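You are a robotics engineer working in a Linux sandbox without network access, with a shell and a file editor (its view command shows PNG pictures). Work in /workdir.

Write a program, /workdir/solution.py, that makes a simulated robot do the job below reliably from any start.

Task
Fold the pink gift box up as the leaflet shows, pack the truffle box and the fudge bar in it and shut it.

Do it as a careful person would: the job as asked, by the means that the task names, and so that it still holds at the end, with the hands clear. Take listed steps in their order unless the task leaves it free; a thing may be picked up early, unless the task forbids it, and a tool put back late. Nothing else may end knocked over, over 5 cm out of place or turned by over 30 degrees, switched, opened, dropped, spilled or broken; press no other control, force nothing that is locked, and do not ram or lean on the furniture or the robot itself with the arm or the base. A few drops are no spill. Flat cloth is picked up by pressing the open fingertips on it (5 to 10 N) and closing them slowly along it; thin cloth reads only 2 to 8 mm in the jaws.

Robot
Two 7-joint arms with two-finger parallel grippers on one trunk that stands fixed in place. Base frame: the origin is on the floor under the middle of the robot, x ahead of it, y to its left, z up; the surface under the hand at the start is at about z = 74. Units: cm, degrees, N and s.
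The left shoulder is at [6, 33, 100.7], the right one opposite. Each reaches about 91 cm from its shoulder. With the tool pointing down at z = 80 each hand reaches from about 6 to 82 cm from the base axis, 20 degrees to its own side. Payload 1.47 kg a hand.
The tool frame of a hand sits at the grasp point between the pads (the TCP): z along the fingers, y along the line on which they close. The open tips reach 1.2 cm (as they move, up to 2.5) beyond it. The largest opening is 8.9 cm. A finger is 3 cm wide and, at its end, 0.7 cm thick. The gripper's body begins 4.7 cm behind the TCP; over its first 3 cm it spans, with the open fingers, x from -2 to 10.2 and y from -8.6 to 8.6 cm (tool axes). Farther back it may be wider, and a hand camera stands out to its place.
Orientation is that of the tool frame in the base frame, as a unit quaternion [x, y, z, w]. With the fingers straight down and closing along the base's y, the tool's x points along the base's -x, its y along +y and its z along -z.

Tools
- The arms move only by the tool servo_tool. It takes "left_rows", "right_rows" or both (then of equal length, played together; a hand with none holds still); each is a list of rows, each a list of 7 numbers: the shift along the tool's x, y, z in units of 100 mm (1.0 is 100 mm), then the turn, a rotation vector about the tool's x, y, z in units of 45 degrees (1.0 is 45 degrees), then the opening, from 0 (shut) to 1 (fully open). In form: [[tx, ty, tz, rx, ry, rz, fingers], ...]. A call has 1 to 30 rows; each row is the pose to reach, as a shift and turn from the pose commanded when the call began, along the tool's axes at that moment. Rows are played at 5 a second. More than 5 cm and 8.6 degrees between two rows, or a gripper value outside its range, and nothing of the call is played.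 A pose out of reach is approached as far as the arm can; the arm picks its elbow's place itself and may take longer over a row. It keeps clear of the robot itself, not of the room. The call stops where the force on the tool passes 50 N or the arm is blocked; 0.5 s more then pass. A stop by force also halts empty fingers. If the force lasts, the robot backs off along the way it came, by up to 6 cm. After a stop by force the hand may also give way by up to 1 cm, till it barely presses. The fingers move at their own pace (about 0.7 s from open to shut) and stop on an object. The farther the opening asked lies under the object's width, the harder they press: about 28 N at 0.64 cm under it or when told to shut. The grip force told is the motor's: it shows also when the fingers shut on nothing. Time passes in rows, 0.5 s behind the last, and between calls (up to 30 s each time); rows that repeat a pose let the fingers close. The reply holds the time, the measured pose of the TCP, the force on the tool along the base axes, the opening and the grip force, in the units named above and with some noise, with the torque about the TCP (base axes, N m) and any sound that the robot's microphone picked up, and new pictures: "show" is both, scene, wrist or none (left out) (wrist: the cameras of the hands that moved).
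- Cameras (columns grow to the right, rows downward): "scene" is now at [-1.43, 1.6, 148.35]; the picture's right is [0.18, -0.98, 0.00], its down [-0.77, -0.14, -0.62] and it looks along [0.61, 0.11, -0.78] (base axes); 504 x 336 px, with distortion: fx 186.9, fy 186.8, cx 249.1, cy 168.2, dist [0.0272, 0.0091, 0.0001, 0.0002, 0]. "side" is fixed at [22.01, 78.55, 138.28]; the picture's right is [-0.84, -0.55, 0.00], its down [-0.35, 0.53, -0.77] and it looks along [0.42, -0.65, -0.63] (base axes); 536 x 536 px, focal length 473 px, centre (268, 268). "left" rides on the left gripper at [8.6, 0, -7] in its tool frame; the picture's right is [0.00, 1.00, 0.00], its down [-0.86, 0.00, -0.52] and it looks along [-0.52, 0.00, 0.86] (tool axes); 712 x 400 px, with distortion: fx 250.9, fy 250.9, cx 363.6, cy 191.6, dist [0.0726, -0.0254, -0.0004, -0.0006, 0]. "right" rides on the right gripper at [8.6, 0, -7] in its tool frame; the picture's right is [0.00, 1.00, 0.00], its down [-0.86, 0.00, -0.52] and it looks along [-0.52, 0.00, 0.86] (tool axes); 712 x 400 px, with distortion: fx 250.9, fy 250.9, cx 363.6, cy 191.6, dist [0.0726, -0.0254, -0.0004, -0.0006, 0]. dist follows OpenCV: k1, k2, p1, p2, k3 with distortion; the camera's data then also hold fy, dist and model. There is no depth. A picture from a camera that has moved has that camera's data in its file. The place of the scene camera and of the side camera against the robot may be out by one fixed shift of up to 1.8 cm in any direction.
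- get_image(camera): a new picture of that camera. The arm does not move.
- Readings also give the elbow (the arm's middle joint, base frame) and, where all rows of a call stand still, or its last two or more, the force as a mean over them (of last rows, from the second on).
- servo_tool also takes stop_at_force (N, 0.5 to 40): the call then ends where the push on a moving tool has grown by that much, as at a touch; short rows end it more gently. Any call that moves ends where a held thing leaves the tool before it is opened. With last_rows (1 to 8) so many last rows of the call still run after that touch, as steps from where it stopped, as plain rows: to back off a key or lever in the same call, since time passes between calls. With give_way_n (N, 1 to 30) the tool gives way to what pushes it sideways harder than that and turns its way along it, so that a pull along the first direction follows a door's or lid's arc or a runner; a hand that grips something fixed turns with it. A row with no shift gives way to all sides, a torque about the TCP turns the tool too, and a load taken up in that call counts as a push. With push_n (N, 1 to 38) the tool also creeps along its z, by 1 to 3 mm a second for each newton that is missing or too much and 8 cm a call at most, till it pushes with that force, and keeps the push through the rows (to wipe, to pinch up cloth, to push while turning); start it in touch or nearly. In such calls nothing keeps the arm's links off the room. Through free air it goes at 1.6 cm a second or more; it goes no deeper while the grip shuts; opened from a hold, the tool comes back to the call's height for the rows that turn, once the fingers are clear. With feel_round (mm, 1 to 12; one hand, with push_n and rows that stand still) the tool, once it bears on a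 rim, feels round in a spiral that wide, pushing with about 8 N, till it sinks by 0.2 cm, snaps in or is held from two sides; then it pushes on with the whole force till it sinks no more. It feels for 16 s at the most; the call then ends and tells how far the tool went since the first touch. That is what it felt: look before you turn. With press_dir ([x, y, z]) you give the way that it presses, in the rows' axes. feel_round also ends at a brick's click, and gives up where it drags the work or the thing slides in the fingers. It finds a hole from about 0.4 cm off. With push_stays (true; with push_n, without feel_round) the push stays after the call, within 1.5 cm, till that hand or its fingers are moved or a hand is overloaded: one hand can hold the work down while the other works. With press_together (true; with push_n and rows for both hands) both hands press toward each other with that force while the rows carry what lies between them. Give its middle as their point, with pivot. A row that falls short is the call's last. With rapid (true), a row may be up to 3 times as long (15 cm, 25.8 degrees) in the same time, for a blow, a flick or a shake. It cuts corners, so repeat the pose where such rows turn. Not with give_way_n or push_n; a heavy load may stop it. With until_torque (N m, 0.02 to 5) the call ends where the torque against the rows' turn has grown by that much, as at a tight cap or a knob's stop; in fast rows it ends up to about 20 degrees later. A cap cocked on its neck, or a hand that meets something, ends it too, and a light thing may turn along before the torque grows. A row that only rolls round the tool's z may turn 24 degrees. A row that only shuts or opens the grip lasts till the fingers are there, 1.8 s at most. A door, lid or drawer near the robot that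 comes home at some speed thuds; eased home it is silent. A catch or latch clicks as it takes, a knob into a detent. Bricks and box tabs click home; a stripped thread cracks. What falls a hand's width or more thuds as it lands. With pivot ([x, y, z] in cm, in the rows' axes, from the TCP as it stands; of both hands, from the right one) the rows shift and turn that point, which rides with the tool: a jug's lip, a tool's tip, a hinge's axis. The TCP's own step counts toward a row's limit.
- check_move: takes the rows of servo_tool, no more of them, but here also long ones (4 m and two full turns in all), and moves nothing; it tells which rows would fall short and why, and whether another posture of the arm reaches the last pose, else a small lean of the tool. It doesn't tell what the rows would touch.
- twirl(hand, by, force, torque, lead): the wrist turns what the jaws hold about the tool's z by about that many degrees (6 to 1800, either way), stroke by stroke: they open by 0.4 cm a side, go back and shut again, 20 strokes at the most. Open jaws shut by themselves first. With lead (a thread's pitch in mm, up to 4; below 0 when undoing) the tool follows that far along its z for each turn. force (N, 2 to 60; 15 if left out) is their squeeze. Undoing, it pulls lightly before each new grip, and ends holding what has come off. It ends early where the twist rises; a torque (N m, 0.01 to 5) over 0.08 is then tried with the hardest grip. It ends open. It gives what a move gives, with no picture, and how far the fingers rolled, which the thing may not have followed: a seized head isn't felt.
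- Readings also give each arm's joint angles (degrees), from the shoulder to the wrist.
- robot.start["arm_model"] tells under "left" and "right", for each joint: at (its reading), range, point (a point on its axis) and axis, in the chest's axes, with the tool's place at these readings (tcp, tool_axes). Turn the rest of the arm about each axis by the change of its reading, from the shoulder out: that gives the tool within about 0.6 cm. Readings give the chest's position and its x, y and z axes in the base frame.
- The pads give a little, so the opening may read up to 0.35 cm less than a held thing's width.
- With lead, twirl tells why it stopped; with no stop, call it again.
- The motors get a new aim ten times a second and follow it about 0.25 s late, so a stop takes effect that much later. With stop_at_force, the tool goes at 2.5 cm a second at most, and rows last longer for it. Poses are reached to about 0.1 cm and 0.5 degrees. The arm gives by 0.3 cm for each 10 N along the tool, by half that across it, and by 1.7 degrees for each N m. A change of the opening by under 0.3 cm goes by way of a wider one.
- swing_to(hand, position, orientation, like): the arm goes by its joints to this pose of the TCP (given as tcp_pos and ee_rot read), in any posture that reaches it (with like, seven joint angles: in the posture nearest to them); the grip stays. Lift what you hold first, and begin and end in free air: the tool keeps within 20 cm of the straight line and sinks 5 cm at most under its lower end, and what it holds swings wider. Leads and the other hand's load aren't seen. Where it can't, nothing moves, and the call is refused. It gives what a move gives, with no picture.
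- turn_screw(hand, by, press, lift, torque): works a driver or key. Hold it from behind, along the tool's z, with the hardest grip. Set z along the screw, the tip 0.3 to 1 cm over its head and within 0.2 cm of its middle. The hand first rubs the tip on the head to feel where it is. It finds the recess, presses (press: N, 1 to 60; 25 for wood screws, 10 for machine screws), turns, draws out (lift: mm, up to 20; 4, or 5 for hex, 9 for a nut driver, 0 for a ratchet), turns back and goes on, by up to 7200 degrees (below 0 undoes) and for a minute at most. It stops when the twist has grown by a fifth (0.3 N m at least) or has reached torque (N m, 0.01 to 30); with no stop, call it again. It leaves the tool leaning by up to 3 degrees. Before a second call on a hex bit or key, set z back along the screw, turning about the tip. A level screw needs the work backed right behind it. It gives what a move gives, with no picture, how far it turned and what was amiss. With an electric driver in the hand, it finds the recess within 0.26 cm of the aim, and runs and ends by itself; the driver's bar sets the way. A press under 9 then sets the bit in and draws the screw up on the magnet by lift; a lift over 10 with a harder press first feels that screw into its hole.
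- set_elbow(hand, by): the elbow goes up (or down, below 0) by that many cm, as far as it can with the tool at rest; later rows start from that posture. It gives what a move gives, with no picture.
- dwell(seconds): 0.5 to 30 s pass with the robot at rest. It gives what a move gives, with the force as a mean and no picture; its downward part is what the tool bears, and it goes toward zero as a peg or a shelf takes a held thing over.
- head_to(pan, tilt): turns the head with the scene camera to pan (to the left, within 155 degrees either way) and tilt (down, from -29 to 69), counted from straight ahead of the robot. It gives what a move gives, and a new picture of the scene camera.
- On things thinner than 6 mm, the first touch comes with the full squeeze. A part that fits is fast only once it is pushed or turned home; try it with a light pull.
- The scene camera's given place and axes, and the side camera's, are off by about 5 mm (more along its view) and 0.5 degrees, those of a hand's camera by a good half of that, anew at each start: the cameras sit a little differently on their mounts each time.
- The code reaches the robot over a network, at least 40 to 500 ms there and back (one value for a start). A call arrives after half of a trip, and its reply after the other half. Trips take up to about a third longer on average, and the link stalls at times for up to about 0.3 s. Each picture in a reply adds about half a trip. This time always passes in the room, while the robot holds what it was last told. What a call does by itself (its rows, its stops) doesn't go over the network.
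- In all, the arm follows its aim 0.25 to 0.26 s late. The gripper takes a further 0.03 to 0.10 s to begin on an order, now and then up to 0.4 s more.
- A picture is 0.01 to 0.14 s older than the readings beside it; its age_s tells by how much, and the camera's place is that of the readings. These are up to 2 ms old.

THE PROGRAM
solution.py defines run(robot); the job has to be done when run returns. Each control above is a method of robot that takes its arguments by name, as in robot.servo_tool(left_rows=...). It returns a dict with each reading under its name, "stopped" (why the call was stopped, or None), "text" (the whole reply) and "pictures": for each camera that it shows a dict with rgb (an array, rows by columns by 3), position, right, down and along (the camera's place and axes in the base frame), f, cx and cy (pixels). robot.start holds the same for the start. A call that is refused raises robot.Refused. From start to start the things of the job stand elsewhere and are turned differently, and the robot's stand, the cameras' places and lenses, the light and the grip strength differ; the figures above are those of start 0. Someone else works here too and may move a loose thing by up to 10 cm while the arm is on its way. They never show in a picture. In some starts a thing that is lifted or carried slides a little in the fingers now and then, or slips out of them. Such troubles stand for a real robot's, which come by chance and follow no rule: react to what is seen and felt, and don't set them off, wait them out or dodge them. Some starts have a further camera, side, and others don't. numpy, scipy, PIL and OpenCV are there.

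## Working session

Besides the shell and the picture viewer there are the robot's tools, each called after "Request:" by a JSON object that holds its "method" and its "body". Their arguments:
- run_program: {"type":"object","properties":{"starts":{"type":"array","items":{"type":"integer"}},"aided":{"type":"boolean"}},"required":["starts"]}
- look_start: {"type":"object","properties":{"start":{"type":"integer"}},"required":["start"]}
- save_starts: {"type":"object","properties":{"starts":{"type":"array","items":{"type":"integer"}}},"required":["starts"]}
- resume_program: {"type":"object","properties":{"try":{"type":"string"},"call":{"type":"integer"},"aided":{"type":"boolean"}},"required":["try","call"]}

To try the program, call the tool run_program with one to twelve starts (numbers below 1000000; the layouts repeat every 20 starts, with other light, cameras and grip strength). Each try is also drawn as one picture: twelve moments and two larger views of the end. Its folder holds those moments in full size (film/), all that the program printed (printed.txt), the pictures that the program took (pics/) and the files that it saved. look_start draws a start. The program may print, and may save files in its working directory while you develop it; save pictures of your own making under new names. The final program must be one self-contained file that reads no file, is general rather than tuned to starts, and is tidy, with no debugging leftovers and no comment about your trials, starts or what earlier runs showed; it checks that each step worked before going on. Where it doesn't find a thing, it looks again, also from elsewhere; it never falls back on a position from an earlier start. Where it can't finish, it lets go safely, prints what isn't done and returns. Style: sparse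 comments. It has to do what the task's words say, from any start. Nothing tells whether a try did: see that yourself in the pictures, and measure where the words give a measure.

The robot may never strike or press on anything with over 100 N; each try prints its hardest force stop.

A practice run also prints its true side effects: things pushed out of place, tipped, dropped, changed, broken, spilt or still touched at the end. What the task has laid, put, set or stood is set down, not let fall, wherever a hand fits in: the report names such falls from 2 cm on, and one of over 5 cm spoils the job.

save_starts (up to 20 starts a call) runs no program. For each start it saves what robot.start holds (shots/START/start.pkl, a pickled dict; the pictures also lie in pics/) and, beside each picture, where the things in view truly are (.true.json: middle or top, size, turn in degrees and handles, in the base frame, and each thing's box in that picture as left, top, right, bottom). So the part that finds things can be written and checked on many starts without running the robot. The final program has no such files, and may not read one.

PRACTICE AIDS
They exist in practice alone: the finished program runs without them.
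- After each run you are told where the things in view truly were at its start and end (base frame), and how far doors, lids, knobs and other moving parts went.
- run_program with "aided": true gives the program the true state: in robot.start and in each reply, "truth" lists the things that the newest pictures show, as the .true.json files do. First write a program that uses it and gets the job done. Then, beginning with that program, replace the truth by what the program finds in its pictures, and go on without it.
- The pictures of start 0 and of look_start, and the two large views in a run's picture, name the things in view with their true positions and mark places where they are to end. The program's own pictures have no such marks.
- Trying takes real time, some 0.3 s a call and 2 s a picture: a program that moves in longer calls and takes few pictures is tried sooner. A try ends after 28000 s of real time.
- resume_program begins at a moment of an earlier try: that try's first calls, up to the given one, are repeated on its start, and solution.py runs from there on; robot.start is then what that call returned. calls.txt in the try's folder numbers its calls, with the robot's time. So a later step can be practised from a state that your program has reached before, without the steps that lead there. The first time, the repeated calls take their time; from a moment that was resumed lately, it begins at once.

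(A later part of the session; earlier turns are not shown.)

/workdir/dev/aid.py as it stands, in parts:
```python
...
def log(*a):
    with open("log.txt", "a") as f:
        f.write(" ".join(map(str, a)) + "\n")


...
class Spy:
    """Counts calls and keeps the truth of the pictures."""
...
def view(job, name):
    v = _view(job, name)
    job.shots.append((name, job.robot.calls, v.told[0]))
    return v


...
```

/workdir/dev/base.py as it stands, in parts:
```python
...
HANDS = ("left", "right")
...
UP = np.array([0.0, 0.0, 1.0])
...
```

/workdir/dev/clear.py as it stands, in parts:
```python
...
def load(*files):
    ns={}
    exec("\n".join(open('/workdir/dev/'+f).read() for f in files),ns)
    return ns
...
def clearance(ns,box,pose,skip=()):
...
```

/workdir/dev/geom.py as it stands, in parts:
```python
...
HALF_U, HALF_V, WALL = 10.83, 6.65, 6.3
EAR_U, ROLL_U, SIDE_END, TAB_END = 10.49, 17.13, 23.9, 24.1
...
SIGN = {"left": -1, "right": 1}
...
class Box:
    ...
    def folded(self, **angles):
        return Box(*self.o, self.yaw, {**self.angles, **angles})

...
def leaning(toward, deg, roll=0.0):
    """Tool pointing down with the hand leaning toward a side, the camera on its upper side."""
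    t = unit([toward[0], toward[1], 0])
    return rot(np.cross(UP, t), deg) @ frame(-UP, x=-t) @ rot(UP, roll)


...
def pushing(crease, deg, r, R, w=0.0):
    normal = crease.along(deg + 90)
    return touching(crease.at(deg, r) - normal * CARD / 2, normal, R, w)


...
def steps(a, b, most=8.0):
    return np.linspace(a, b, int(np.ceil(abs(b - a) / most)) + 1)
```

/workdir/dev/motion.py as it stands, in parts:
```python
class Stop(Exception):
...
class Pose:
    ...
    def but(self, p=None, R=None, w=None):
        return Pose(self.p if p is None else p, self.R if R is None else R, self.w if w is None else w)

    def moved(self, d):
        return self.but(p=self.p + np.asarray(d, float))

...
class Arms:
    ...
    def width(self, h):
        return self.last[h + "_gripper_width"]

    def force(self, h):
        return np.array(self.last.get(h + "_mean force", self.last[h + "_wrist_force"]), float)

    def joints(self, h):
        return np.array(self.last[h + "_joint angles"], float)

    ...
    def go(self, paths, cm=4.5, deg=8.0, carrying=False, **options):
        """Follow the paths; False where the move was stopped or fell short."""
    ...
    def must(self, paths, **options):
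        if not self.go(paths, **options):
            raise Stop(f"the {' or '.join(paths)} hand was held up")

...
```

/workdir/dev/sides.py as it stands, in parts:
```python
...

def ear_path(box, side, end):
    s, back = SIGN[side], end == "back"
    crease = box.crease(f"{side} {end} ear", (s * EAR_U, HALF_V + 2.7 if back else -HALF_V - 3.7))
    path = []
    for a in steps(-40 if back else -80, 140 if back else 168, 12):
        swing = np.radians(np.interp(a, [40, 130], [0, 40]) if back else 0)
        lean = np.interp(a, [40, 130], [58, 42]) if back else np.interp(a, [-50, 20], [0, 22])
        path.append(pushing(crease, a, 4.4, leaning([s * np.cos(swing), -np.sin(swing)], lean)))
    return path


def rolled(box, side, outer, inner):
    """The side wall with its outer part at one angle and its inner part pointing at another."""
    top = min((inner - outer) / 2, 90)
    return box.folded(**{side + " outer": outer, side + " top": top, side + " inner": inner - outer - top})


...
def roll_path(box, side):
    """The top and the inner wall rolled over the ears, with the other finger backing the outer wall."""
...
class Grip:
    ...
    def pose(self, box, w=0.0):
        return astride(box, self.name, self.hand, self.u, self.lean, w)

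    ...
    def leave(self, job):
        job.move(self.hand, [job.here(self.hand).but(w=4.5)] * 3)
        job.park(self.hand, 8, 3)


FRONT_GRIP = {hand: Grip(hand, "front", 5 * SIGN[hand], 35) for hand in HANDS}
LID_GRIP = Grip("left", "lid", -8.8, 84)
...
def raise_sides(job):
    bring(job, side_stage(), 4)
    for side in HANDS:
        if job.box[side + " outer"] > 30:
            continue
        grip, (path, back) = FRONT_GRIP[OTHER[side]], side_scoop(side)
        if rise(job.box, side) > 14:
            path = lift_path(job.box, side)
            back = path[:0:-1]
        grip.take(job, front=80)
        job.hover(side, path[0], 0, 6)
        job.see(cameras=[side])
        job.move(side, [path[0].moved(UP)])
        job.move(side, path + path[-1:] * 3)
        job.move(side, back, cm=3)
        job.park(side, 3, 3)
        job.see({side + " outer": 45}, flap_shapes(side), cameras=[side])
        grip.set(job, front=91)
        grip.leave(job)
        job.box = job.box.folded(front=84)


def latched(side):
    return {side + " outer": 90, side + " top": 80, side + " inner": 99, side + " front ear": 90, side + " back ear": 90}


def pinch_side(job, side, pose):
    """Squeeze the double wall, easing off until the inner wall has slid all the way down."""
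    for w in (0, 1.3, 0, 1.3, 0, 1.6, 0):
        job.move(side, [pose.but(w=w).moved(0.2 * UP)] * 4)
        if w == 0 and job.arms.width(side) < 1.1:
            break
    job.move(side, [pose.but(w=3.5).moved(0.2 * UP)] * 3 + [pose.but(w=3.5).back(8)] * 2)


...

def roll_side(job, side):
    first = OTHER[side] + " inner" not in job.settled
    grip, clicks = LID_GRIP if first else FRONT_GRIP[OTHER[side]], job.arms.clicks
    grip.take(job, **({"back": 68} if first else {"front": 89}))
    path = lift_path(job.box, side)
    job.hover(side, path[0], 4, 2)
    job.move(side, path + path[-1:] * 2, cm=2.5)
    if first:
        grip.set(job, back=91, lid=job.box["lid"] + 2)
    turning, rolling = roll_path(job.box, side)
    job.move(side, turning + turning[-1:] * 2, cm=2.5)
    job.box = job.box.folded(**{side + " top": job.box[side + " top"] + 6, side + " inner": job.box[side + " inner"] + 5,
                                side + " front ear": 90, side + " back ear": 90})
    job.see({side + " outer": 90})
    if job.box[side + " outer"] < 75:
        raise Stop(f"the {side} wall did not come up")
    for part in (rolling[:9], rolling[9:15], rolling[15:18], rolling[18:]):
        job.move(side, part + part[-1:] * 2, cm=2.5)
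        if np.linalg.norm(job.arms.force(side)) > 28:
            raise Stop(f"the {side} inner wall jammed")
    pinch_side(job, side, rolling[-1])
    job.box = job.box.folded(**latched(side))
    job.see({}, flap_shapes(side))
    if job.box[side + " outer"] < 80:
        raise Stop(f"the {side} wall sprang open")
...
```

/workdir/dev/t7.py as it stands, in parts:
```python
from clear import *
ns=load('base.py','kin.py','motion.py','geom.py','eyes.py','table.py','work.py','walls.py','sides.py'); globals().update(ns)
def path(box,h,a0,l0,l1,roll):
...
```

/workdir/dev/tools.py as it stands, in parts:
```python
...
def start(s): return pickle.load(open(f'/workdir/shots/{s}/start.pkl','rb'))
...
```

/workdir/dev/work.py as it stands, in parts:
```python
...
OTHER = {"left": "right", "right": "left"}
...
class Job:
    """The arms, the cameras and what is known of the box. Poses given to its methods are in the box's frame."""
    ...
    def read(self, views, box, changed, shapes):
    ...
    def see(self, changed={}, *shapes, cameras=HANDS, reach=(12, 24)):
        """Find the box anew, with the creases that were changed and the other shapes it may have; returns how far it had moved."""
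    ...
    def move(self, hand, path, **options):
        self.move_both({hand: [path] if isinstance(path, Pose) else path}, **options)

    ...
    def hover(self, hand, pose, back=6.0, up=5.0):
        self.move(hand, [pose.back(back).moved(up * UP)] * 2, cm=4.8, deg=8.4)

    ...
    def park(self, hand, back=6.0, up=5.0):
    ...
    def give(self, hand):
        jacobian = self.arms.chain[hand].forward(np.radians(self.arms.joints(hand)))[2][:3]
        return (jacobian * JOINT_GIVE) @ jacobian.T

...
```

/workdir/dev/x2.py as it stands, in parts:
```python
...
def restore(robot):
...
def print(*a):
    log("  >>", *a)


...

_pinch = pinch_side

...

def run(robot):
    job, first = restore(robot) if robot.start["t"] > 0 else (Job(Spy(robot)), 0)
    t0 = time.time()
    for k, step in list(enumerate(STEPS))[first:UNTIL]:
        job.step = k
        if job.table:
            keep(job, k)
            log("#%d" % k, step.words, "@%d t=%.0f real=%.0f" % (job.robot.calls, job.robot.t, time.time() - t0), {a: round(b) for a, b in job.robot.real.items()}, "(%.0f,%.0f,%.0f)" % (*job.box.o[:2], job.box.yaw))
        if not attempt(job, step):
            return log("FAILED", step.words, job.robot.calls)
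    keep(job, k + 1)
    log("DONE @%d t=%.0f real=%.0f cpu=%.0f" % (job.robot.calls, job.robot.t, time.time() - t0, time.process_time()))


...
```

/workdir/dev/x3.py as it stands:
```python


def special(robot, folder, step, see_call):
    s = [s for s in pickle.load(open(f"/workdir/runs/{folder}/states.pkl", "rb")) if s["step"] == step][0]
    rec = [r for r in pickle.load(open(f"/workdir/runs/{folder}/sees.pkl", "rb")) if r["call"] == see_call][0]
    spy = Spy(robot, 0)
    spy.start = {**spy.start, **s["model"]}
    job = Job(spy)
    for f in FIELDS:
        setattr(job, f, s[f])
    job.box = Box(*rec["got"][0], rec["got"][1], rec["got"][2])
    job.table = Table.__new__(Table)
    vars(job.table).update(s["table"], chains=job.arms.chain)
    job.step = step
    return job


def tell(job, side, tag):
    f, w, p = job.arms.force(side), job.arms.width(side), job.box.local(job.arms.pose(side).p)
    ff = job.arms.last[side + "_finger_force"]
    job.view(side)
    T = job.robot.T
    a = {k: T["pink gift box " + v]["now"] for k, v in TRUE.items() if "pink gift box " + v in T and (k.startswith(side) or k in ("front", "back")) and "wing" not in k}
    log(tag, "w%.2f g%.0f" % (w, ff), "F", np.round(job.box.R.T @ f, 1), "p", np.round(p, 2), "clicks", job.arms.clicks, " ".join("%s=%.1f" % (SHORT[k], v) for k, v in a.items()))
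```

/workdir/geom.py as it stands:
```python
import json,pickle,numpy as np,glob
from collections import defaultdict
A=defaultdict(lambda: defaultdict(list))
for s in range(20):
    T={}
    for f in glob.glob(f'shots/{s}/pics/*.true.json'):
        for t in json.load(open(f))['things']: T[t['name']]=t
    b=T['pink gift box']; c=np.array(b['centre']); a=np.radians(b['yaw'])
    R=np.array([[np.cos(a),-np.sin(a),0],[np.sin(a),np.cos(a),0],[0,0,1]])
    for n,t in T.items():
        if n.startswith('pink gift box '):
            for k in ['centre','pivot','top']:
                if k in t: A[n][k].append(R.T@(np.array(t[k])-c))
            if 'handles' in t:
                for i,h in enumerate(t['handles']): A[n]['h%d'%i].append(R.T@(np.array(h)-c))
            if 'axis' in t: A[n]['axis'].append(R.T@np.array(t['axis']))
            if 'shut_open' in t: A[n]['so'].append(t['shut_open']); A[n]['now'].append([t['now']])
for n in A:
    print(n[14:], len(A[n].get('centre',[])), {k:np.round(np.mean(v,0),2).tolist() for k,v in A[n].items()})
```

Request:
{"method": "resume_program", "body": {"try": "042_start7", "call": 201, "aided": true}}

```text
start 7: the program ran to its end; ended at 393 s after 17 calls; force stops 0; side effects: gift lid is still touched; gift left dust is still touched; picture: runs/045_start7/film.png
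truly, at the start (base frame, cm): pink gift box middle [48.2, 17.1, 74.1], turned -87.0 degrees; truffle box middle [61.8, -11.3, 76.1], turned 131.0 degrees; pink gift box inside top [48.6, 17.2, 74.3], turned -87.0 degrees; fudge bar middle [54.0, -19.0, 76.1], turned 138.0 degrees; pink gift box left front ear middle [37.7, 30.0, 74.1], turned to -0.0 degrees (shut 90.0, open 0.0); pink gift box left outer wall middle [47.4, 31.1, 74.1], turned to 0.0 degrees (shut 90.0, open 0.0); pink gift box right inner wall middle [49.5, -3.7, 74.1], turned to 0.0 degrees (shut 90.0, open 0.0); pink gift box left wall top middle [47.2, 34.6, 74.1], turned to 0.0 degrees (shut 90.0, open 0.0); marble slab middle [57.9, -15.2, 74.6], turned 135.0 degrees; pink gift box front wall middle [38.4, 16.6, 74.1], turned to 0.0 degrees (shut 90.0, open 0.0); pink gift box left inner wall middle [47.0, 38.0, 74.1], turned to 0.0 degrees (shut 90.0, open 0.0); pink gift box right wall top middle [49.3, -0.3, 74.1], turned to 0.0 degrees (shut 90.0, open 0.0); pink gift box left back ear middle [57.1, 31.2, 74.1], turned to 0.0 degrees (shut 90.0, open 0.0); pink gift box right front ear middle [39.4, 3.1, 74.1], turned to -0.0 degrees (shut 90.0, open 0.0); pink gift box right outer wall middle [49.0, 3.2, 74.1], turned to 0.0 degrees (shut 90.0, open 0.0); pink gift box back wall middle [58.0, 17.7, 74.1], turned to -0.0 degrees (shut 90.0, open 0.0)
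truly, at the end (base frame, cm): pink gift box middle [48.2, 20.5, 74.2], turned -88.0 degrees; truffle box middle [61.0, -12.6, 76.1], turned 141.0 degrees; pink gift box inside top [48.6, 20.5, 74.3], turned -88.0 degrees; fudge bar middle [54.0, -19.0, 76.1], turned 138.0 degrees; pink gift box left lid wing middle [54.5, 32.8, 87.1], turned to 0.3 degrees (shut 90.0, open 0.0); pink gift box right wall top middle [48.6, 10.0, 80.5], turned to 79.6 degrees (shut 90.0, open 0.0); pink gift box right front ear middle [44.6, 9.9, 77.5], turned to 89.5 degrees (shut 90.0, open 0.0); pink gift box right inner wall middle [48.5, 10.4, 77.5], turned to 99.7 degrees (shut 90.0, open 0.0); pink gift box right outer wall middle [48.6, 9.7, 77.3], turned to 89.6 degrees (shut 90.0, open 0.0); pink gift box lid middle [54.9, 20.7, 86.9], turned to 5.6 degrees (shut 90.0, open 0.0); pink gift box left back ear middle [51.7, 31.5, 77.3], turned to 82.3 degrees (shut 90.0, open 0.0); pink gift box tuck flap middle [54.4, 20.7, 96.2], turned to 0.8 degrees (shut 90.0, open 0.0); pink gift box right lid wing middle [55.2, 8.7, 87.1], turned to 0.1 degrees (shut 90.0, open 0.0); pink gift box left inner wall middle [47.6, 39.3, 80.4], turned to 1.2 degrees (shut 90.0, open 0.0); pink gift box right back ear middle [52.4, 10.1, 77.3], turned to 89.6 degrees (shut 90.0, open 0.0); pink gift box front wall middle [41.3, 20.3, 77.3], turned to 84.1 degrees (shut 90.0, open 0.0)
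truly, parts that move: pink gift box left front ear turns from 90 (shut) to 0 (open) degrees: -0 at the start, -0 to -0 on the way, -0 at the end; pink gift box left outer wall turns from 90 (shut) to 0 (open) degrees: 0 at the start, 0 to 0 on the way, 0 at the end; pink gift box right inner wall turns from 90 (shut) to 0 (open) degrees: 0 at the start, 0 to 111.3 on the way, 99.7 at the end; pink gift box left wall top turns from 90 (shut) to 0 (open) degrees: 0 at the start, 0 to 1.2 on the way, 1.2 at the end; pink gift box front wall turns from 90 (shut) to 0 (open) degrees: 0 at the start, 0 to 84.2 on the way, 84.1 at the end; pink gift box left inner wall turns from 90 (shut) to 0 (open) degrees: 0 at the start, 0 to 1.2 on the way, 1.2 at the end; pink gift box right wall top turns from 90 (shut) to 0 (open) degrees: 0 at the start, 0 to 83.8 on the way, 79.6 at the end; pink gift box left back ear turns from 90 (shut) to 0 (open) degrees: 0 at the start, 0 to 82.3 on the way, 82.3 at the end
```

```bash
cd /workdir/dev; ./lg 1 200
```

```text
== 045_start7/
0.45 -0.8 w0.93 g14 F [ 1.2 -0.5  0.8] p [10.32 -1.77  5.23] clicks 0 front=83.6 back=87.0 Ro=90.0 Rt=68.9 Ri=111.1 Rbe=89.6
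f10 [0.3 0.2 0.8] w0.93 g15 F [ 1.5  1.7 12. ] p [10.34 -1.79  5.2 ] clicks 0 front=83.6 back=87.0 Ro=90.0 Rt=69.5 Ri=110.5 Rbe=89.6
f16 [0.5 0.4 1.3] w0.95 g15 F [ 0.1  3.  17.3] p [10.36 -1.81  5.08] clicks 0 front=83.9 back=87.0 Ro=89.8 Rt=75.0 Ri=105.2 Rbe=89.6
f22 [0.6 0.5 1.8] w0.95 g15 F [-1.5  4.3 18.2] p [10.36 -1.9   4.63] clicks 0 front=84.1 back=87.0 Ro=89.7 Rt=79.1 Ri=101.2 Rbe=89.6
   ! [12] heard: click, click
f28 [0.8 0.7 2.2] w0.95 g15 F [-4.3  5.9 17.9] p [10.38 -2.02  4.24] clicks 2 front=84.1 back=87.0 Ro=89.7 Rt=80.2 Ri=100.2 Rbe=89.6
rest w0.95 g15 F [ 1.4 -0.5  0. ] p [10.5  -1.92  4.94] clicks 2 front=84.1 back=87.0 Ro=89.7 Rt=80.2 Ri=100.2 Rbe=89.6
off w3.50 g0 F [-0.4 -0.2  0.2] p [10.3  -6.49 12.46] clicks 2 front=84.1 Ro=89.6 Rt=79.6 Ri=99.7 Rfe=89.5 Rbe=89.6
```

```bash
cd /workdir/dev; python3 - <<'EOF'
import re
s=open('sides.py').read()
a=s.index('def ear_path'); b=s.index('def rolled')
s=s[:a]+'''def ear_path(box, side, end):
    s, back = SIGN[side], end == "back"
    crease = box.crease(f"{side} {end} ear", (s * EAR_U, HALF_V + 4.2 if back else -HALF_V - 3.7))
    path = []
    for a in steps(-24 if back else -80, 140 if back else 168, 12):
        swing = np.radians(np.interp(a, [40, 130], [0, 40]) if back else 0)
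        lean, roll = (42, np.interp(a, [20, 70], [-28 * s, 0])) if back else (np.interp(a, [-50, 20], [0, 22]), 0)
        path.append(pushing(crease, a, 4.4, leaning([s * np.cos(swing), -np.sin(swing)], lean, roll)))
    return path


'''+s[b:]
a=s.index('def pinch_side'); b=s.index('def roll_side')
s=s[:a]+'''def latch(job, side, pose):
    """Squeeze the double wall flat and stroke it downward until its tabs click into their slots."""
    arms, before = job.arms, job.arms.clicks
    for gap in (2.2, 1.5, 1.4, 1.3, 1.3):
        job.move(side, [pose.but(w=gap)] * 3 + [pose.but(w=0)] * 3)
        if arms.width(side) > 1.15:
            continue
        rest, level = arms.aim[side].but(w=0.45), arms.pose(side).p[2]
        loaded = rest.moved(-job.give(side) @ (17 * UP))
        arms.must({side: [rest] * 3})
        for stroke in (0.9, 1.3, 1.7, 2.1):
            arms.must({side: [loaded.moved(-stroke * UP)] * 3}, cm=0.5)
            if arms.clicks >= before + 2 or level - arms.pose(side).p[2] > 1.3 or arms.force(side)[2] > 30:
                break
        arms.must({side: [arms.aim[side].but(w=1.4)] * 3})
        if arms.clicks > before:
            break
    job.move(side, [pose.but(w=3.5)] * 2 + [pose.but(w=3.5).back(4)])
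    return arms.clicks > before


'''+s[b:]
a=s.index('    for part in (rolling[:9]')
s=s[:a]+'''    for part in (rolling[:9], rolling[9:15], rolling[15:-2]):
        job.move(side, part + part[-1:] * 2, cm=2.5)
        if np.linalg.norm(job.arms.force(side)) > 28:
            raise Stop(f"the {side} inner wall jammed")
    finish_roll(job, side, rolling, grip)


def finish_roll(job, side, rolling, grip):
    if latch(job, side, rolling[-1].moved(-0.7 * UP)):
        job.settled.update(latched(side))
    job.park(side, 5, 2)
    grip.leave(job)
    job.box = job.box.folded(lid=0, back=84, **latched(side))
'''
s=s.replace('''    grip, clicks = LID_GRIP if first else FRONT_GRIP[OTHER[side]], job.arms.clicks
''','''    grip = LID_GRIP if first else FRONT_GRIP[OTHER[side]]
''')
s=s.replace('''        job.hover(side, path[0], 0, 6)
        job.see(cameras=[side])''','''        job.hover(side, path[0], 0, 6)
        job.see()''')
open('sides.py','w').write(s)
s=open('x2.py').read()
a=s.index('_pinch = pinch_side'); b=s.index('def run(robot)')
s=s[:a]+'''_latch = latch


def latch(job, side, pose):
    n = job.robot.calls
    ok = _latch(job, side, pose)
    log("  latch", ok, job.robot.widths[side][n - job.robot.calls:])
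    return ok


'''+s[b:]
s=s.replace('''def run(robot):
    job, first = restore(robot) if robot.start["t"] > 0 else (Job(Spy(robot)), 0)
''','''def begin(robot):
    return restore(robot) if robot.start["t"] > 0 else (Job(Spy(robot)), 0)


def run(robot):
    job, first = begin(robot)
''')
open('x2.py','w').write(s)
EOF
cat > x4.py <<'EOF'


def begin(robot):
    job = special(robot, "042_start7", 5, 196)
    job.robot.calls = 201
    side = "right"
    rolling = roll_path(job.box, side)[1]
    job.arms.aim[side] = job.box.pose(rolling[-1])
    job.arms.aim["left"] = job.arms.aim["left"].but(w=0)
    finish_roll(job, side, rolling, LID_GRIP)
    return job, 6
EOF
python3 - <<'EOF'
import sys; sys.path.insert(0,'/workdir/dev')
from clear import *
ns=load('base.py','kin.py','motion.py','geom.py','eyes.py','table.py','work.py','walls.py','sides.py'); globals().update(ns)
b=Box(0,0,0,0,dict(front=88,back=90))
print([(round(q.w,1),np.round(q.p,1).tolist()) for q in roll_path(b,'right')[1][-6:]])
for side in HANDS:
  for back in (56,68):
    b=Box(0,0,0,0,dict(front=88,back=back,**{side+' front ear':-32})); worst={}; lowb=99
    P=list(zip(steps(-24,140,12),ear_path(b,side,'back'))); P=[(-24,P[0][1].back(k).moved(k/4*UP)) for k in (8,6,4,2)]+P
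    for a,q in P:
        c=clearance(ns,b.folded(**{side+' back ear':max(a,0)}),q)
        for (p,n),v in c.items():
            if p.startswith('pad') and n==side+' back ear' and a>-24: continue
            if n=='table' and p=='body': lowb=min(lowb,v)
            worst[n]=min(worst.get(n,(99,)),(round(float(v),1),p,round(a)))
    print(side,back,'body %.1f'%lowb,{k:v for k,v in worst.items() if v[0]<1.5})
EOF
./mk 99 "x3.py x4.py"
```

```text
[(3.4, [9.0, -1.8, 5.9]), (2.9, [9.2, -1.8, 5.6]), (2.4, [9.5, -1.8, 5.6]), (1.8, [9.8, -1.8, 5.6]), (1.3, [10.0, -1.8, 5.7]), (0.9, [10.2, -1.8, 5.9])]
left 56 body 3.8 {'table': (0.5, 'pad+', -24), 'left back ear': (1.0, 'pad+', -24), 'left wing': (0.9, 'body', -1)}
left 68 body 4.6 {'table': (1.3, 'pad+', -24), 'left back ear': (1.3, 'pad+', -24), 'left wing': (1.2, 'body', 23)}
right 56 body 3.8 {'table': (0.5, 'pad-', -24), 'right back ear': (1.0, 'pad-', -24), 'right wing': (0.9, 'body', -1)}
right 68 body 4.6 {'table': (1.3, 'pad-', -24), 'right back ear': (1.3, 'pad-', -24), 'right wing': (1.2, 'body', 23)}
```

```bash
cd /workdir/dev; sed -i 's/rolling\[15:-2\]/rolling[15:-3]/' sides.py; ./mk 99 "x3.py x4.py"
```

```text
(no output)
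```

Request:
{"method": "resume_program", "body": {"try": "042_start7", "call": 201, "aided": true}}

```text
start 7: the program ran to its end; ended at 473 s after 46 calls; force stops 1, the hardest at 50 N; side effects: none; picture: runs/046_start7/film.png
truly, at the start (base frame, cm): pink gift box middle [48.2, 17.1, 74.1], turned -87.0 degrees; truffle box middle [61.8, -11.3, 76.1], turned 131.0 degrees; pink gift box inside top [48.6, 17.2, 74.3], turned -87.0 degrees; fudge bar middle [54.0, -19.0, 76.1], turned 138.0 degrees; pink gift box left front ear middle [37.7, 30.0, 74.1], turned to -0.0 degrees (shut 90.0, open 0.0); pink gift box left outer wall middle [47.4, 31.1, 74.1], turned to 0.0 degrees (shut 90.0, open 0.0); pink gift box right inner wall middle [49.5, -3.7, 74.1], turned to 0.0 degrees (shut 90.0, open 0.0); pink gift box left wall top middle [47.2, 34.6, 74.1], turned to 0.0 degrees (shut 90.0, open 0.0); marble slab middle [57.9, -15.2, 74.6], turned 135.0 degrees; pink gift box front wall middle [38.4, 16.6, 74.1], turned to 0.0 degrees (shut 90.0, open 0.0); pink gift box left inner wall middle [47.0, 38.0, 74.1], turned to 0.0 degrees (shut 90.0, open 0.0); pink gift box right wall top middle [49.3, -0.3, 74.1], turned to 0.0 degrees (shut 90.0, open 0.0); pink gift box left back ear middle [57.1, 31.2, 74.1], turned to 0.0 degrees (shut 90.0, open 0.0); pink gift box right front ear middle [39.4, 3.1, 74.1], turned to -0.0 degrees (shut 90.0, open 0.0); pink gift box right outer wall middle [49.0, 3.2, 74.1], turned to 0.0 degrees (shut 90.0, open 0.0); pink gift box back wall middle [58.0, 17.7, 74.1], turned to -0.0 degrees (shut 90.0, open 0.0)
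truly, at the end (base frame, cm): pink gift box middle [46.5, 20.0, 74.1], turned -84.0 degrees; truffle box middle [61.0, -12.6, 76.1], turned 141.0 degrees; pink gift box inside top [46.9, 20.1, 74.3], turned -84.0 degrees; fudge bar middle [54.0, -19.0, 76.1], turned 138.0 degrees; pink gift box left lid wing middle [52.6, 32.8, 87.1], turned to 0.6 degrees (shut 90.0, open 0.0); pink gift box left inner wall middle [45.1, 33.1, 82.4], turned to 13.7 degrees (shut 90.0, open 0.0); pink gift box left wall top middle [45.0, 34.7, 79.4], turned to 53.9 degrees (shut 90.0, open 0.0); pink gift box right lid wing middle [55.1, 8.8, 87.1], turned to 0.0 degrees (shut 90.0, open 0.0); pink gift box right wall top middle [47.5, 9.6, 80.5], turned to 80.0 degrees (shut 90.0, open 0.0); pink gift box left outer wall middle [45.2, 32.8, 76.6], turned to 50.8 degrees (shut 90.0, open 0.0); pink gift box right front ear middle [43.8, 9.2, 77.2], turned to 89.6 degrees (shut 90.0, open 0.0); pink gift box right outer wall middle [47.6, 9.2, 77.3], turned to 89.6 degrees (shut 90.0, open 0.0); pink gift box left front ear middle [41.7, 30.2, 77.2], turned to 87.0 degrees (shut 90.0, open 0.0); pink gift box right inner wall middle [47.5, 9.9, 77.5], turned to 99.2 degrees (shut 90.0, open 0.0); pink gift box left back ear middle [49.2, 31.1, 77.4], turned to 84.4 degrees (shut 90.0, open 0.0); pink gift box right back ear middle [51.4, 10.0, 77.4], turned to 89.6 degrees (shut 90.0, open 0.0)
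truly, parts that move: pink gift box left front ear turns from 90 (shut) to 0 (open) degrees: -0 at the start, -0 to 90.3 on the way, 87 at the end; pink gift box left outer wall turns from 90 (shut) to 0 (open) degrees: 0 at the start, 0 to 90.4 on the way, 50.8 at the end; pink gift box right inner wall turns from 90 (shut) to 0 (open) degrees: 0 at the start, 0 to 110.7 on the way, 99.2 at the end; pink gift box left wall top turns from 90 (shut) to 0 (open) degrees: 0 at the start, 0 to 98.6 on the way, 53.9 at the end; pink gift box front wall turns from 90 (shut) to 0 (open) degrees: 0 at the start, 0 to 89 on the way, 89 at the end; pink gift box left inner wall turns from 90 (shut) to 0 (open) degrees: 0 at the start, 0 to 29.1 on the way, 13.7 at the end; pink gift box right wall top turns from 90 (shut) to 0 (open) degrees: 0 at the start, 0 to 82.2 on the way, 80 at the end; pink gift box left back ear turns from 90 (shut) to 0 (open) degrees: 0 at the start, 0 to 90 on the way, 84.4 at the end
```

```bash
cd /workdir/dev; ./lg 1 200
```

```text
== 046_start7/
   ! [204] heard: click, click
  latch True [0.91, 0.91, 0.97, 1.35, 3.46]
   swing right [18, -5, -1, 137, 71, 56, -121] 
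#6 rolling the left wall in @211 t=396 real=0 {'ser': 32, 'swi': 7} (48,20,-88)
  approach 202/348 w6 [214 t=398] front=85 moved [-0.0, -0.7] 1.2 | err -0.04 -0.06 0.1 
  roll_side 95/186 w8 [221 t=414] Lo=91 | err 0.04 0.01 0.3 
   ! [223] stopped in row 2 (left hand): the held thing left the tool
   ! [224] stopped in row 3 (left hand): the force on the tool passed its limit at 50 N (the readings are from after the stop)
  >> rolling the left wall in: the left hand was held up
   swing left [-45, 14, 3, 111, 37, 97, -142] 
  attempt 560/881 w20 [232 t=434] lid=-1 Lo=49 Lt=32 Li=37 moved [0.1, -1.1] 2.8 | err 0.00 0.00 0.1 Lt-22 Li+24 Lbe+5
  approach 166/282 w10 [235 t=443]  | err 0.04 0.01 0.2 Lt-22 Li+24
  roll_side 107/213 w7 [242 t=460] back=90 Lo=54 Lt=42 | err -0.09 0.21 0.1 Lt-11 Li+31 Lfe+4 Lbe+5
  >> rolling the left wall in: the left wall did not come up
   swing left [-45, 12, 3, 113, 37, 97, -142] 
FAILED rolling the left wall in 247
```

```bash
cd /workdir/dev; sed -n 14,26p ../runs/046_start7/trace.txt | cut -c1-170; ls ../runs/046_start7 ../runs/046_start7/film; cat ../runs/046_start7/calls.txt | sed -n 218,228p | cut -c1-150; python3 - <<'EOF'
import pickle
for r in pickle.load(open('/workdir/runs/046_start7/sees.pkl','rb')):
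    print(r['call'],{k:v for k,v in r['true'][2].items() if 'left' in k or k in('front','back')}, {k:round(v) for k,v in r['old'][2].items() if 'left' in k})
EOF
```

```text
215 402.0 servo play<take<roll_side [('l', 0, 8.9, [-0.01, 0.02, 0.02]), ('r', 9, 0.28, [0.11, -0.17, 0.09])]
216 403.8 servo play<set<take<roll_side [('l', 0, 8.9, [-0.03, 0.17, 0.11]), ('r', 6, 0.28, [0.32, 0.06, 0.78])]
217 405.2 servo play<hover<roll_side [('l', 4, 0.0, [0.3, 1.6, -0.2]), ('r', 0, 0.28, [0.3, -0.1, 0.8])]
218 409.6 servo play<roll_side [('l', 19, 0.0, [0.56, 1.49, -0.16]), ('r', 0, 0.28, [-0.29, -1.71, 0.07])]
219 414.0 servo play<roll_side [('l', 19, 0.0, [-0.39, 1.56, -0.32]), ('r', 0, 0.34, [0.09, -1.37, 0.08])]
220 414.0 get_i view<see<see<roll_side [('l', 0, 0, None), ('r', 0, 0, None)]
221 414.0 get_i view<see<see<roll_side [('l', 0, 0, None), ('r', 0, 0, None)]
222 419.2 servo play<roll_side [('l', 11, 4.93, [-0.93, 4.62, 4.1]), ('r', 0, 0.29, [-0.26, -3.42, 0.75])]
223 420.4 servo play<roll_side [('l', 8, 4.89, [-1.1, 3.0, 1.5]), ('r', 0, 0.29, [-0.7, -3.2, 0.5])]
224 423.4 servo play<roll_side [('l', 6, 4.32, [-0.8, 1.4, 0.6]), ('r', 0, 0.29, [2.6, -0.5, -0.2])]
225 424.8 servo play<draw_back [('l', 3, 6.33, [0.18, -0.14, 1.42]), ('r', 3, 2.29, [0.1, 0.04, 0.02])]
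226 427.2 servo play<park<draw_back [('l', 9, 8.88, [-0.4, -0.5, -0.7]), ('r', 0, 2.29, [0.6, 0.0, -0.3])]
227 430.8 swing swing<swing<park<draw_back [('l', 0, 8.88, [0.3, -0.2, -0.5]), ('r', 0, 2.29, [0.4, 0.2, 0.0])]
../runs/046_start7:
calls.txt
film
film.png
log.txt
pics
printed.txt
sees.pkl
solution.py
states.pkl
trace.txt

../runs/046_start7/film:
00_376s.png
01_376s.png
02_396s.png
03_396s.png
04_419s.png
05_419s.png
06_435s.png
07_435s.png
08_460s.png
09_460s.png
10_473s.png
11_473s.png
218 409.6 s servo_tool
219 414.0 s servo_tool
220 414.1 s get_image
221 414.3 s get_image
222 419.2 s servo_tool
223 420.4 s servo_tool
224 423.4 s servo_tool
225 424.8 s servo_tool
226 427.2 s servo_tool
227 430.8 s swing_to
228 431.8 s servo_tool
214 {'front': 84.2, 'left top': 1.2, 'left inner': 1.2, 'left wing': 0.6} {'left front ear': 88, 'left back ear': 72, 'left outer': 39}
221 {'front': 88.8, 'left outer': 90.4, 'left top': 7.3, 'left inner': 5.7, 'left front ear': 90.0, 'left back ear': 90.0, 'left wing': 0.6} {'left front ear': 90, 'left back ear': 90, 'left outer': 38, 'left top': 6, 'left inner': 5}
232 {'left outer': 50.8, 'left top': 53.9, 'left inner': 13.4, 'left front ear': 87.1, 'left back ear': 84.4, 'left wing': 0.6} {'left front ear': 90, 'left back ear': 90, 'left outer': 91, 'left top': 7, 'left inner': 5}
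235 {'front': 89.0, 'left top': 53.9, 'left inner': 13.4, 'left wing': 0.6} {'left front ear': 90, 'left back ear': 89, 'left outer': 49, 'left top': 32, 'left inner': 37}
242 {'front': 89.0, 'left outer': 50.8, 'left top': 53.9, 'left inner': 13.7, 'left front ear': 87.0, 'left back ear': 84.4, 'left wing': 0.6} {'left front ear': 90, 'left back ear': 90, 'left outer': 49, 'left top': 38, 'left inner': 42}
```

View /workdir/runs/046_start7/film/04_419s.png

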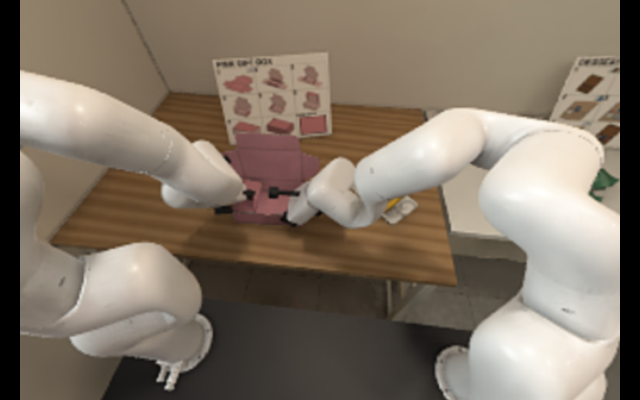

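```bash
cd /workdir/dev; cat > x4.py <<'EOF'


def run(robot):
    job = special(robot, "046_start7", 6, 221)
    side = "left"
    rolling = roll_path(job.box.folded(**{"left top": 1, "left inner": 1}), side)[1]
    job.arms.aim[side] = job.box.pose(rolling[8])
    job.arms.aim["right"] = job.arms.aim["right"].but(w=0)
    tell(job, side, "start")
    for k, q in enumerate(rolling[9:-3]):
        ok = job.arms.go({side: [job.box.pose(q)] * 3})
        log("    aim", np.round(q.p, 1), round(q.w, 1), np.round(job.arms.joints(side)), job.arms.last["left_moment"], job.arms.force("right"))
        tell(job, side, str(k + 9))
        if not ok:
            break
    for c in ("right", "scene"):
        job.view(c)
EOF
./mk 99 "x3.py x4.py"
```

```text
(no output)
```

Request:
{"method": "resume_program", "body": {"try": "046_start7", "call": 222, "aided": true}}

```text
start 7: the program ran to its end; ended at 435 s after 22 calls; force stops 0; side effects: gift front is still touched; gift left side is still touched; gift left inner is still touched; picture: runs/047_start7/film.png
truly, at the start (base frame, cm): pink gift box middle [48.2, 17.1, 74.1], turned -87.0 degrees; truffle box middle [61.8, -11.3, 76.1], turned 131.0 degrees; pink gift box inside top [48.6, 17.2, 74.3], turned -87.0 degrees; fudge bar middle [54.0, -19.0, 76.1], turned 138.0 degrees; pink gift box left front ear middle [37.7, 30.0, 74.1], turned to -0.0 degrees (shut 90.0, open 0.0); pink gift box left outer wall middle [47.4, 31.1, 74.1], turned to 0.0 degrees (shut 90.0, open 0.0); pink gift box right inner wall middle [49.5, -3.7, 74.1], turned to 0.0 degrees (shut 90.0, open 0.0); pink gift box left wall top middle [47.2, 34.6, 74.1], turned to 0.0 degrees (shut 90.0, open 0.0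); marble slab middle [57.9, -15.2, 74.6], turned 135.0 degrees; pink gift box front wall middle [38.4, 16.6, 74.1], turned to 0.0 degrees (shut 90.0, open 0.0); pink gift box left inner wall middle [47.0, 38.0, 74.1], turned to 0.0 degrees (shut 90.0, open 0.0); pink gift box right wall top middle [49.3, -0.3, 74.1], turned to 0.0 degrees (shut 90.0, open 0.0); pink gift box left back ear middle [57.1, 31.2, 74.1], turned to 0.0 degrees (shut 90.0, open 0.0); pink gift box right front ear middle [39.4, 3.1, 74.1], turned to -0.0 degrees (shut 90.0, open 0.0); pink gift box right outer wall middle [49.0, 3.2, 74.1], turned to 0.0 degrees (shut 90.0, open 0.0); pink gift box back wall middle [58.0, 17.7, 74.1], turned to -0.0 degrees (shut 90.0, open 0.0)
truly, at the end (base frame, cm): pink gift box middle [47.7, 20.1, 74.2], turned -87.0 degrees; truffle box middle [61.0, -12.6, 76.1], turned 141.0 degrees; pink gift box inside top [48.1, 20.1, 74.3], turned -87.0 degrees; fudge bar middle [54.0, -19.0, 76.1], turned 138.0 degrees; pink gift box left wall top middle [47.2, 30.5, 80.4], turned to 99.0 degrees (shut 90.0, open 0.0); pink gift box left inner wall middle [47.3, 29.1, 77.4], turned to 60.1 degrees (shut 90.0, open 0.0); pink gift box left outer wall middle [47.2, 30.9, 77.3], turned to 90.3 degrees (shut 90.0, open 0.0); pink gift box left front ear middle [43.5, 30.4, 77.2], turned to 89.9 degrees (shut 90.0, open 0.0); pink gift box right front ear middle [44.5, 9.4, 77.2], turned to 89.6 degrees (shut 90.0, open 0.0); pink gift box left back ear middle [51.0, 30.8, 77.3], turned to 89.9 degrees (shut 90.0, open 0.0); pink gift box front wall middle [41.0, 19.8, 77.3], turned to 88.9 degrees (shut 90.0, open 0.0); pink gift box right wall top middle [48.2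, 9.6, 80.5], turned to 80.0 degrees (shut 90.0, open 0.0); pink gift box right inner wall middle [48.2, 10.0, 77.5], turned to 99.2 degrees (shut 90.0, open 0.0); pink gift box right outer wall middle [48.2, 9.3, 77.3], turned to 89.6 degrees (shut 90.0, open 0.0); pink gift box right back ear middle [52.0, 9.8, 77.4], turned to 89.6 degrees (shut 90.0, open 0.0); pink gift box left lid wing middle [54.4, 32.5, 87.1], turned to 0.6 degrees (shut 90.0, open 0.0)
truly, parts that move: pink gift box left front ear turns from 90 (shut) to 0 (open) degrees: -0 at the start, -0 to 90.1 on the way, 89.9 at the end; pink gift box left outer wall turns from 90 (shut) to 0 (open) degrees: 0 at the start, 0 to 90.4 on the way, 90.3 at the end; pink gift box right inner wall turns from 90 (shut) to 0 (open) degrees: 0 at the start, 0 to 110.7 on the way, 99.2 at the end; pink gift box left wall top turns from 90 (shut) to 0 (open) degrees: 0 at the start, 0 to 99.6 on the way, 99 at the end; pink gift box front wall turns from 90 (shut) to 0 (open) degrees: 0 at the start, 0 to 88.9 on the way, 88.9 at the end; pink gift box left inner wall turns from 90 (shut) to 0 (open) degrees: 0 at the start, 0 to 60.1 on the way, 60.1 at the end; pink gift box right wall top turns from 90 (shut) to 0 (open) degrees: 0 at the start, 0 to 82.2 on the way, 80 at the end; pink gift box left back ear turns from 90 (shut) to 0 (open) degrees: 0 at the start, 0 to 90 on the way, 89.9 at the end
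```

```bash
cd /workdir/dev; ./lg 1 200
```

```text
== 047_start7/
start w4.91 g2 F [-4.9 -0.4  3.9] p [-8.96 -1.6   8.19] clicks 0 front=88.8 back=86.6 Lo=90.4 Lt=86.6 Li=10.8 Lfe=90.0 Lbe=90.0
   ! [2] stopped in row 3 (left hand): the held thing left the tool
    aim [-8.6 -1.7  7.7] 4.8 [ -29.    0.   36.  145.  169.    2. -157.] [0.15, -0.02, -0.01] [-1.3 -5.2  1.4]
9 w4.89 g3 F [-5.   1.1  1. ] p [-8.7  -1.66  7.82] clicks 0 front=88.9 Lo=90.4 Lt=94.8 Li=8.9 Lfe=90.1 Lbe=90.0
   ! [5] stopped in row 3 (left hand): the held thing left the tool
    aim [-8.5 -1.7  7.4] 4.7 [  93.    9.  -78.  146.  155.    3. -133.] [-0.01, 0.01, 0.0] [ 0.7 -1.7 -0.4]
10 w4.63 g1 F [-0.8 -1.6  4. ] p [-8.57 -1.66  7.37] clicks 0 front=88.9 Lo=90.4 Lt=99.3 Li=13.0 Lfe=90.0 Lbe=90.0
    aim [-8.4 -1.7  7. ] 4.5 [  91.   14.  -75.  145.  156.    2. -131.] [-0.09, 0.01, -0.02] [ 0.21 -1.5   0.07]
11 w4.47 g0 F [-0.7  0.   3.7] p [-8.5  -1.6   7.05] clicks 0 front=88.9 Lo=90.4 Lt=99.5 Li=20.0 Lfe=90.0 Lbe=90.0
    aim [-8.6 -1.7  6.6] 4.2 [  90.   15.  -73.  145.  156.    2. -131.] [0.01, -0.04, 0.04] [-0.14 -1.56  0.09]
12 w4.17 g1 F [-2.5  0.5  5. ] p [-8.61 -1.65  6.68] clicks 0 front=88.9 Lo=90.4 Lt=99.6 Li=27.3 Lfe=90.0 Lbe=90.0
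   ! [12] stopped in row 3 (left hand): the held thing left the tool
    aim [-8.8 -1.8  6.2] 3.8 [  90.   16.  -73.  146.  156.    4. -130.] [-0.02, 0.04, -0.03] [-0.7 -0.5 -0.6]
13 w3.71 g2 F [-0.6 -0.7  2.4] p [-8.87 -1.74  6.26] clicks 0 front=88.9 Lo=90.4 Lt=99.4 Li=36.3 Lfe=90.0 Lbe=90.0
    aim [-9.  -1.8  5.9] 3.4 [  89.   17.  -72.  146.  156.    4. -130.] [0.0, -0.05, -0.02] [-0.22 -0.44  0.46]
14 w3.41 g2 F [-1.7  1.1  3.8] p [-9.02 -1.72  6.  ] clicks 0 front=88.9 Lo=90.4 Lt=99.4 Li=42.5 Lfe=90.0 Lbe=90.0
    aim [-9.2 -1.8  5.6] 2.9 [  88.   17.  -72.  146.  155.    5. -130.] [0.0, -0.04, 0.05] [-0.34 -1.07  0.15]
15 w2.89 g2 F [-0.8  0.8  3.2] p [-9.26 -1.79  5.75] clicks 0 front=88.9 Lo=90.4 Lt=99.4 Li=51.2 Lfe=90.0 Lbe=90.0
    aim [-9.5 -1.8  5.6] 2.4 [  87.   17.  -70.  146.  154.    5. -129.] [0.03, 0.03, 0.0] [-0.83 -1.17  0.15]
16 w2.33 g4 F [-0.6  0.8  0.8] p [-9.54 -1.81  5.61] clicks 0 front=88.9 Lo=90.3 Lt=99.0 Li=60.1 Lfe=89.9 Lbe=89.9
```

```bash
cd /workdir/dev; cat t5.py; python3 - <<'EOF'
import pickle,numpy as np
s=pickle.load(open('/workdir/shots/7/start.pkl','rb'))
print(s['arm_model']['left']['range'])
EOF
```

```text
from tools import *
from clear import load
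import time
ns=load('base.py','kin.py','motion.py','geom.py','eyes.py','table.py','work.py','walls.py','sides.py',*sys.argv[1:]); globals().update(ns)
np.set_printoptions(precision=1,suppress=True,linewidth=200)
class R: pass
def fmt(b): return '(%.0f,%.0f,%.0f)'%(*b.o[:2],b.yaw)
for s in range(20):
    r=R(); r.start=start(s); job=Job(r)
    V=[View(n,p,np.zeros(6)) for n,p in r.start['pictures'].items() if n!='side']
    job.box=find_box(V,Box(0,0,74,0))
    for v in V: v.set_cast(colour_cast([v],job.box))
    job.table=T=Table(V,job.box,job.arms.chain)
    f=glob.glob('/workdir/runs/039_start%d/survey.pkl'%s)
    if f and s not in (1,3,6):
        d=pickle.load(open(f[0],'rb')); T.free=d['free']; T.edge=d['edge']; T.low,T.high=(distances(T.free|(GRID[...,0]<T.edge+k)) for k in (3,48))
    out='%2d edge %.0f %s'%(s,T.edge,fmt(job.box)); t=time.time(); P=[]
    for st in [front_stage(job),back_stage(),side_stage()]+([lid_stage()] if 'lid_stage' in ns else []):
        g,_=T.best_place(st,job.box); out+=' | %s %.1f'%(fmt(g),T.cost(st,g.o[None],g.yaw)[0]); P.append(g)
    pair,way=plan_drag(job,P[0]); out+=' drag %s'%(fmt(way[-1]) if way else None)
    SH=[dict(front=88),dict(front=88,back=60),dict(front=88,back=88,**latched('left'),**latched('right'))]
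    for a,b in zip(P,P[1:]):
        job.box=a.folded(**SH.pop(0)); g,way=plan_carry(job,b,CARRY_GRIPS); rim=outline(job.box); out+=' %s%d,%d,n%d,b%.0f,r%.1f'%(g.hand[0],g.u,g.lean,len(way)-1,np.linalg.norm(way[len(way)//2].o-(way[0].o+way[-1].o)/2),T.room(np.array([w.at(rim) for w in way])).min())
    print(out,'%.1fs'%(time.time()-t))
[[-175.0, 175.0], [-116.0, 118.0], [-175.0, 175.0], [-3.0, 181.0], [-175.0, 175.0], [-95.0, 178.0], [-175.0, 175.0]]
```

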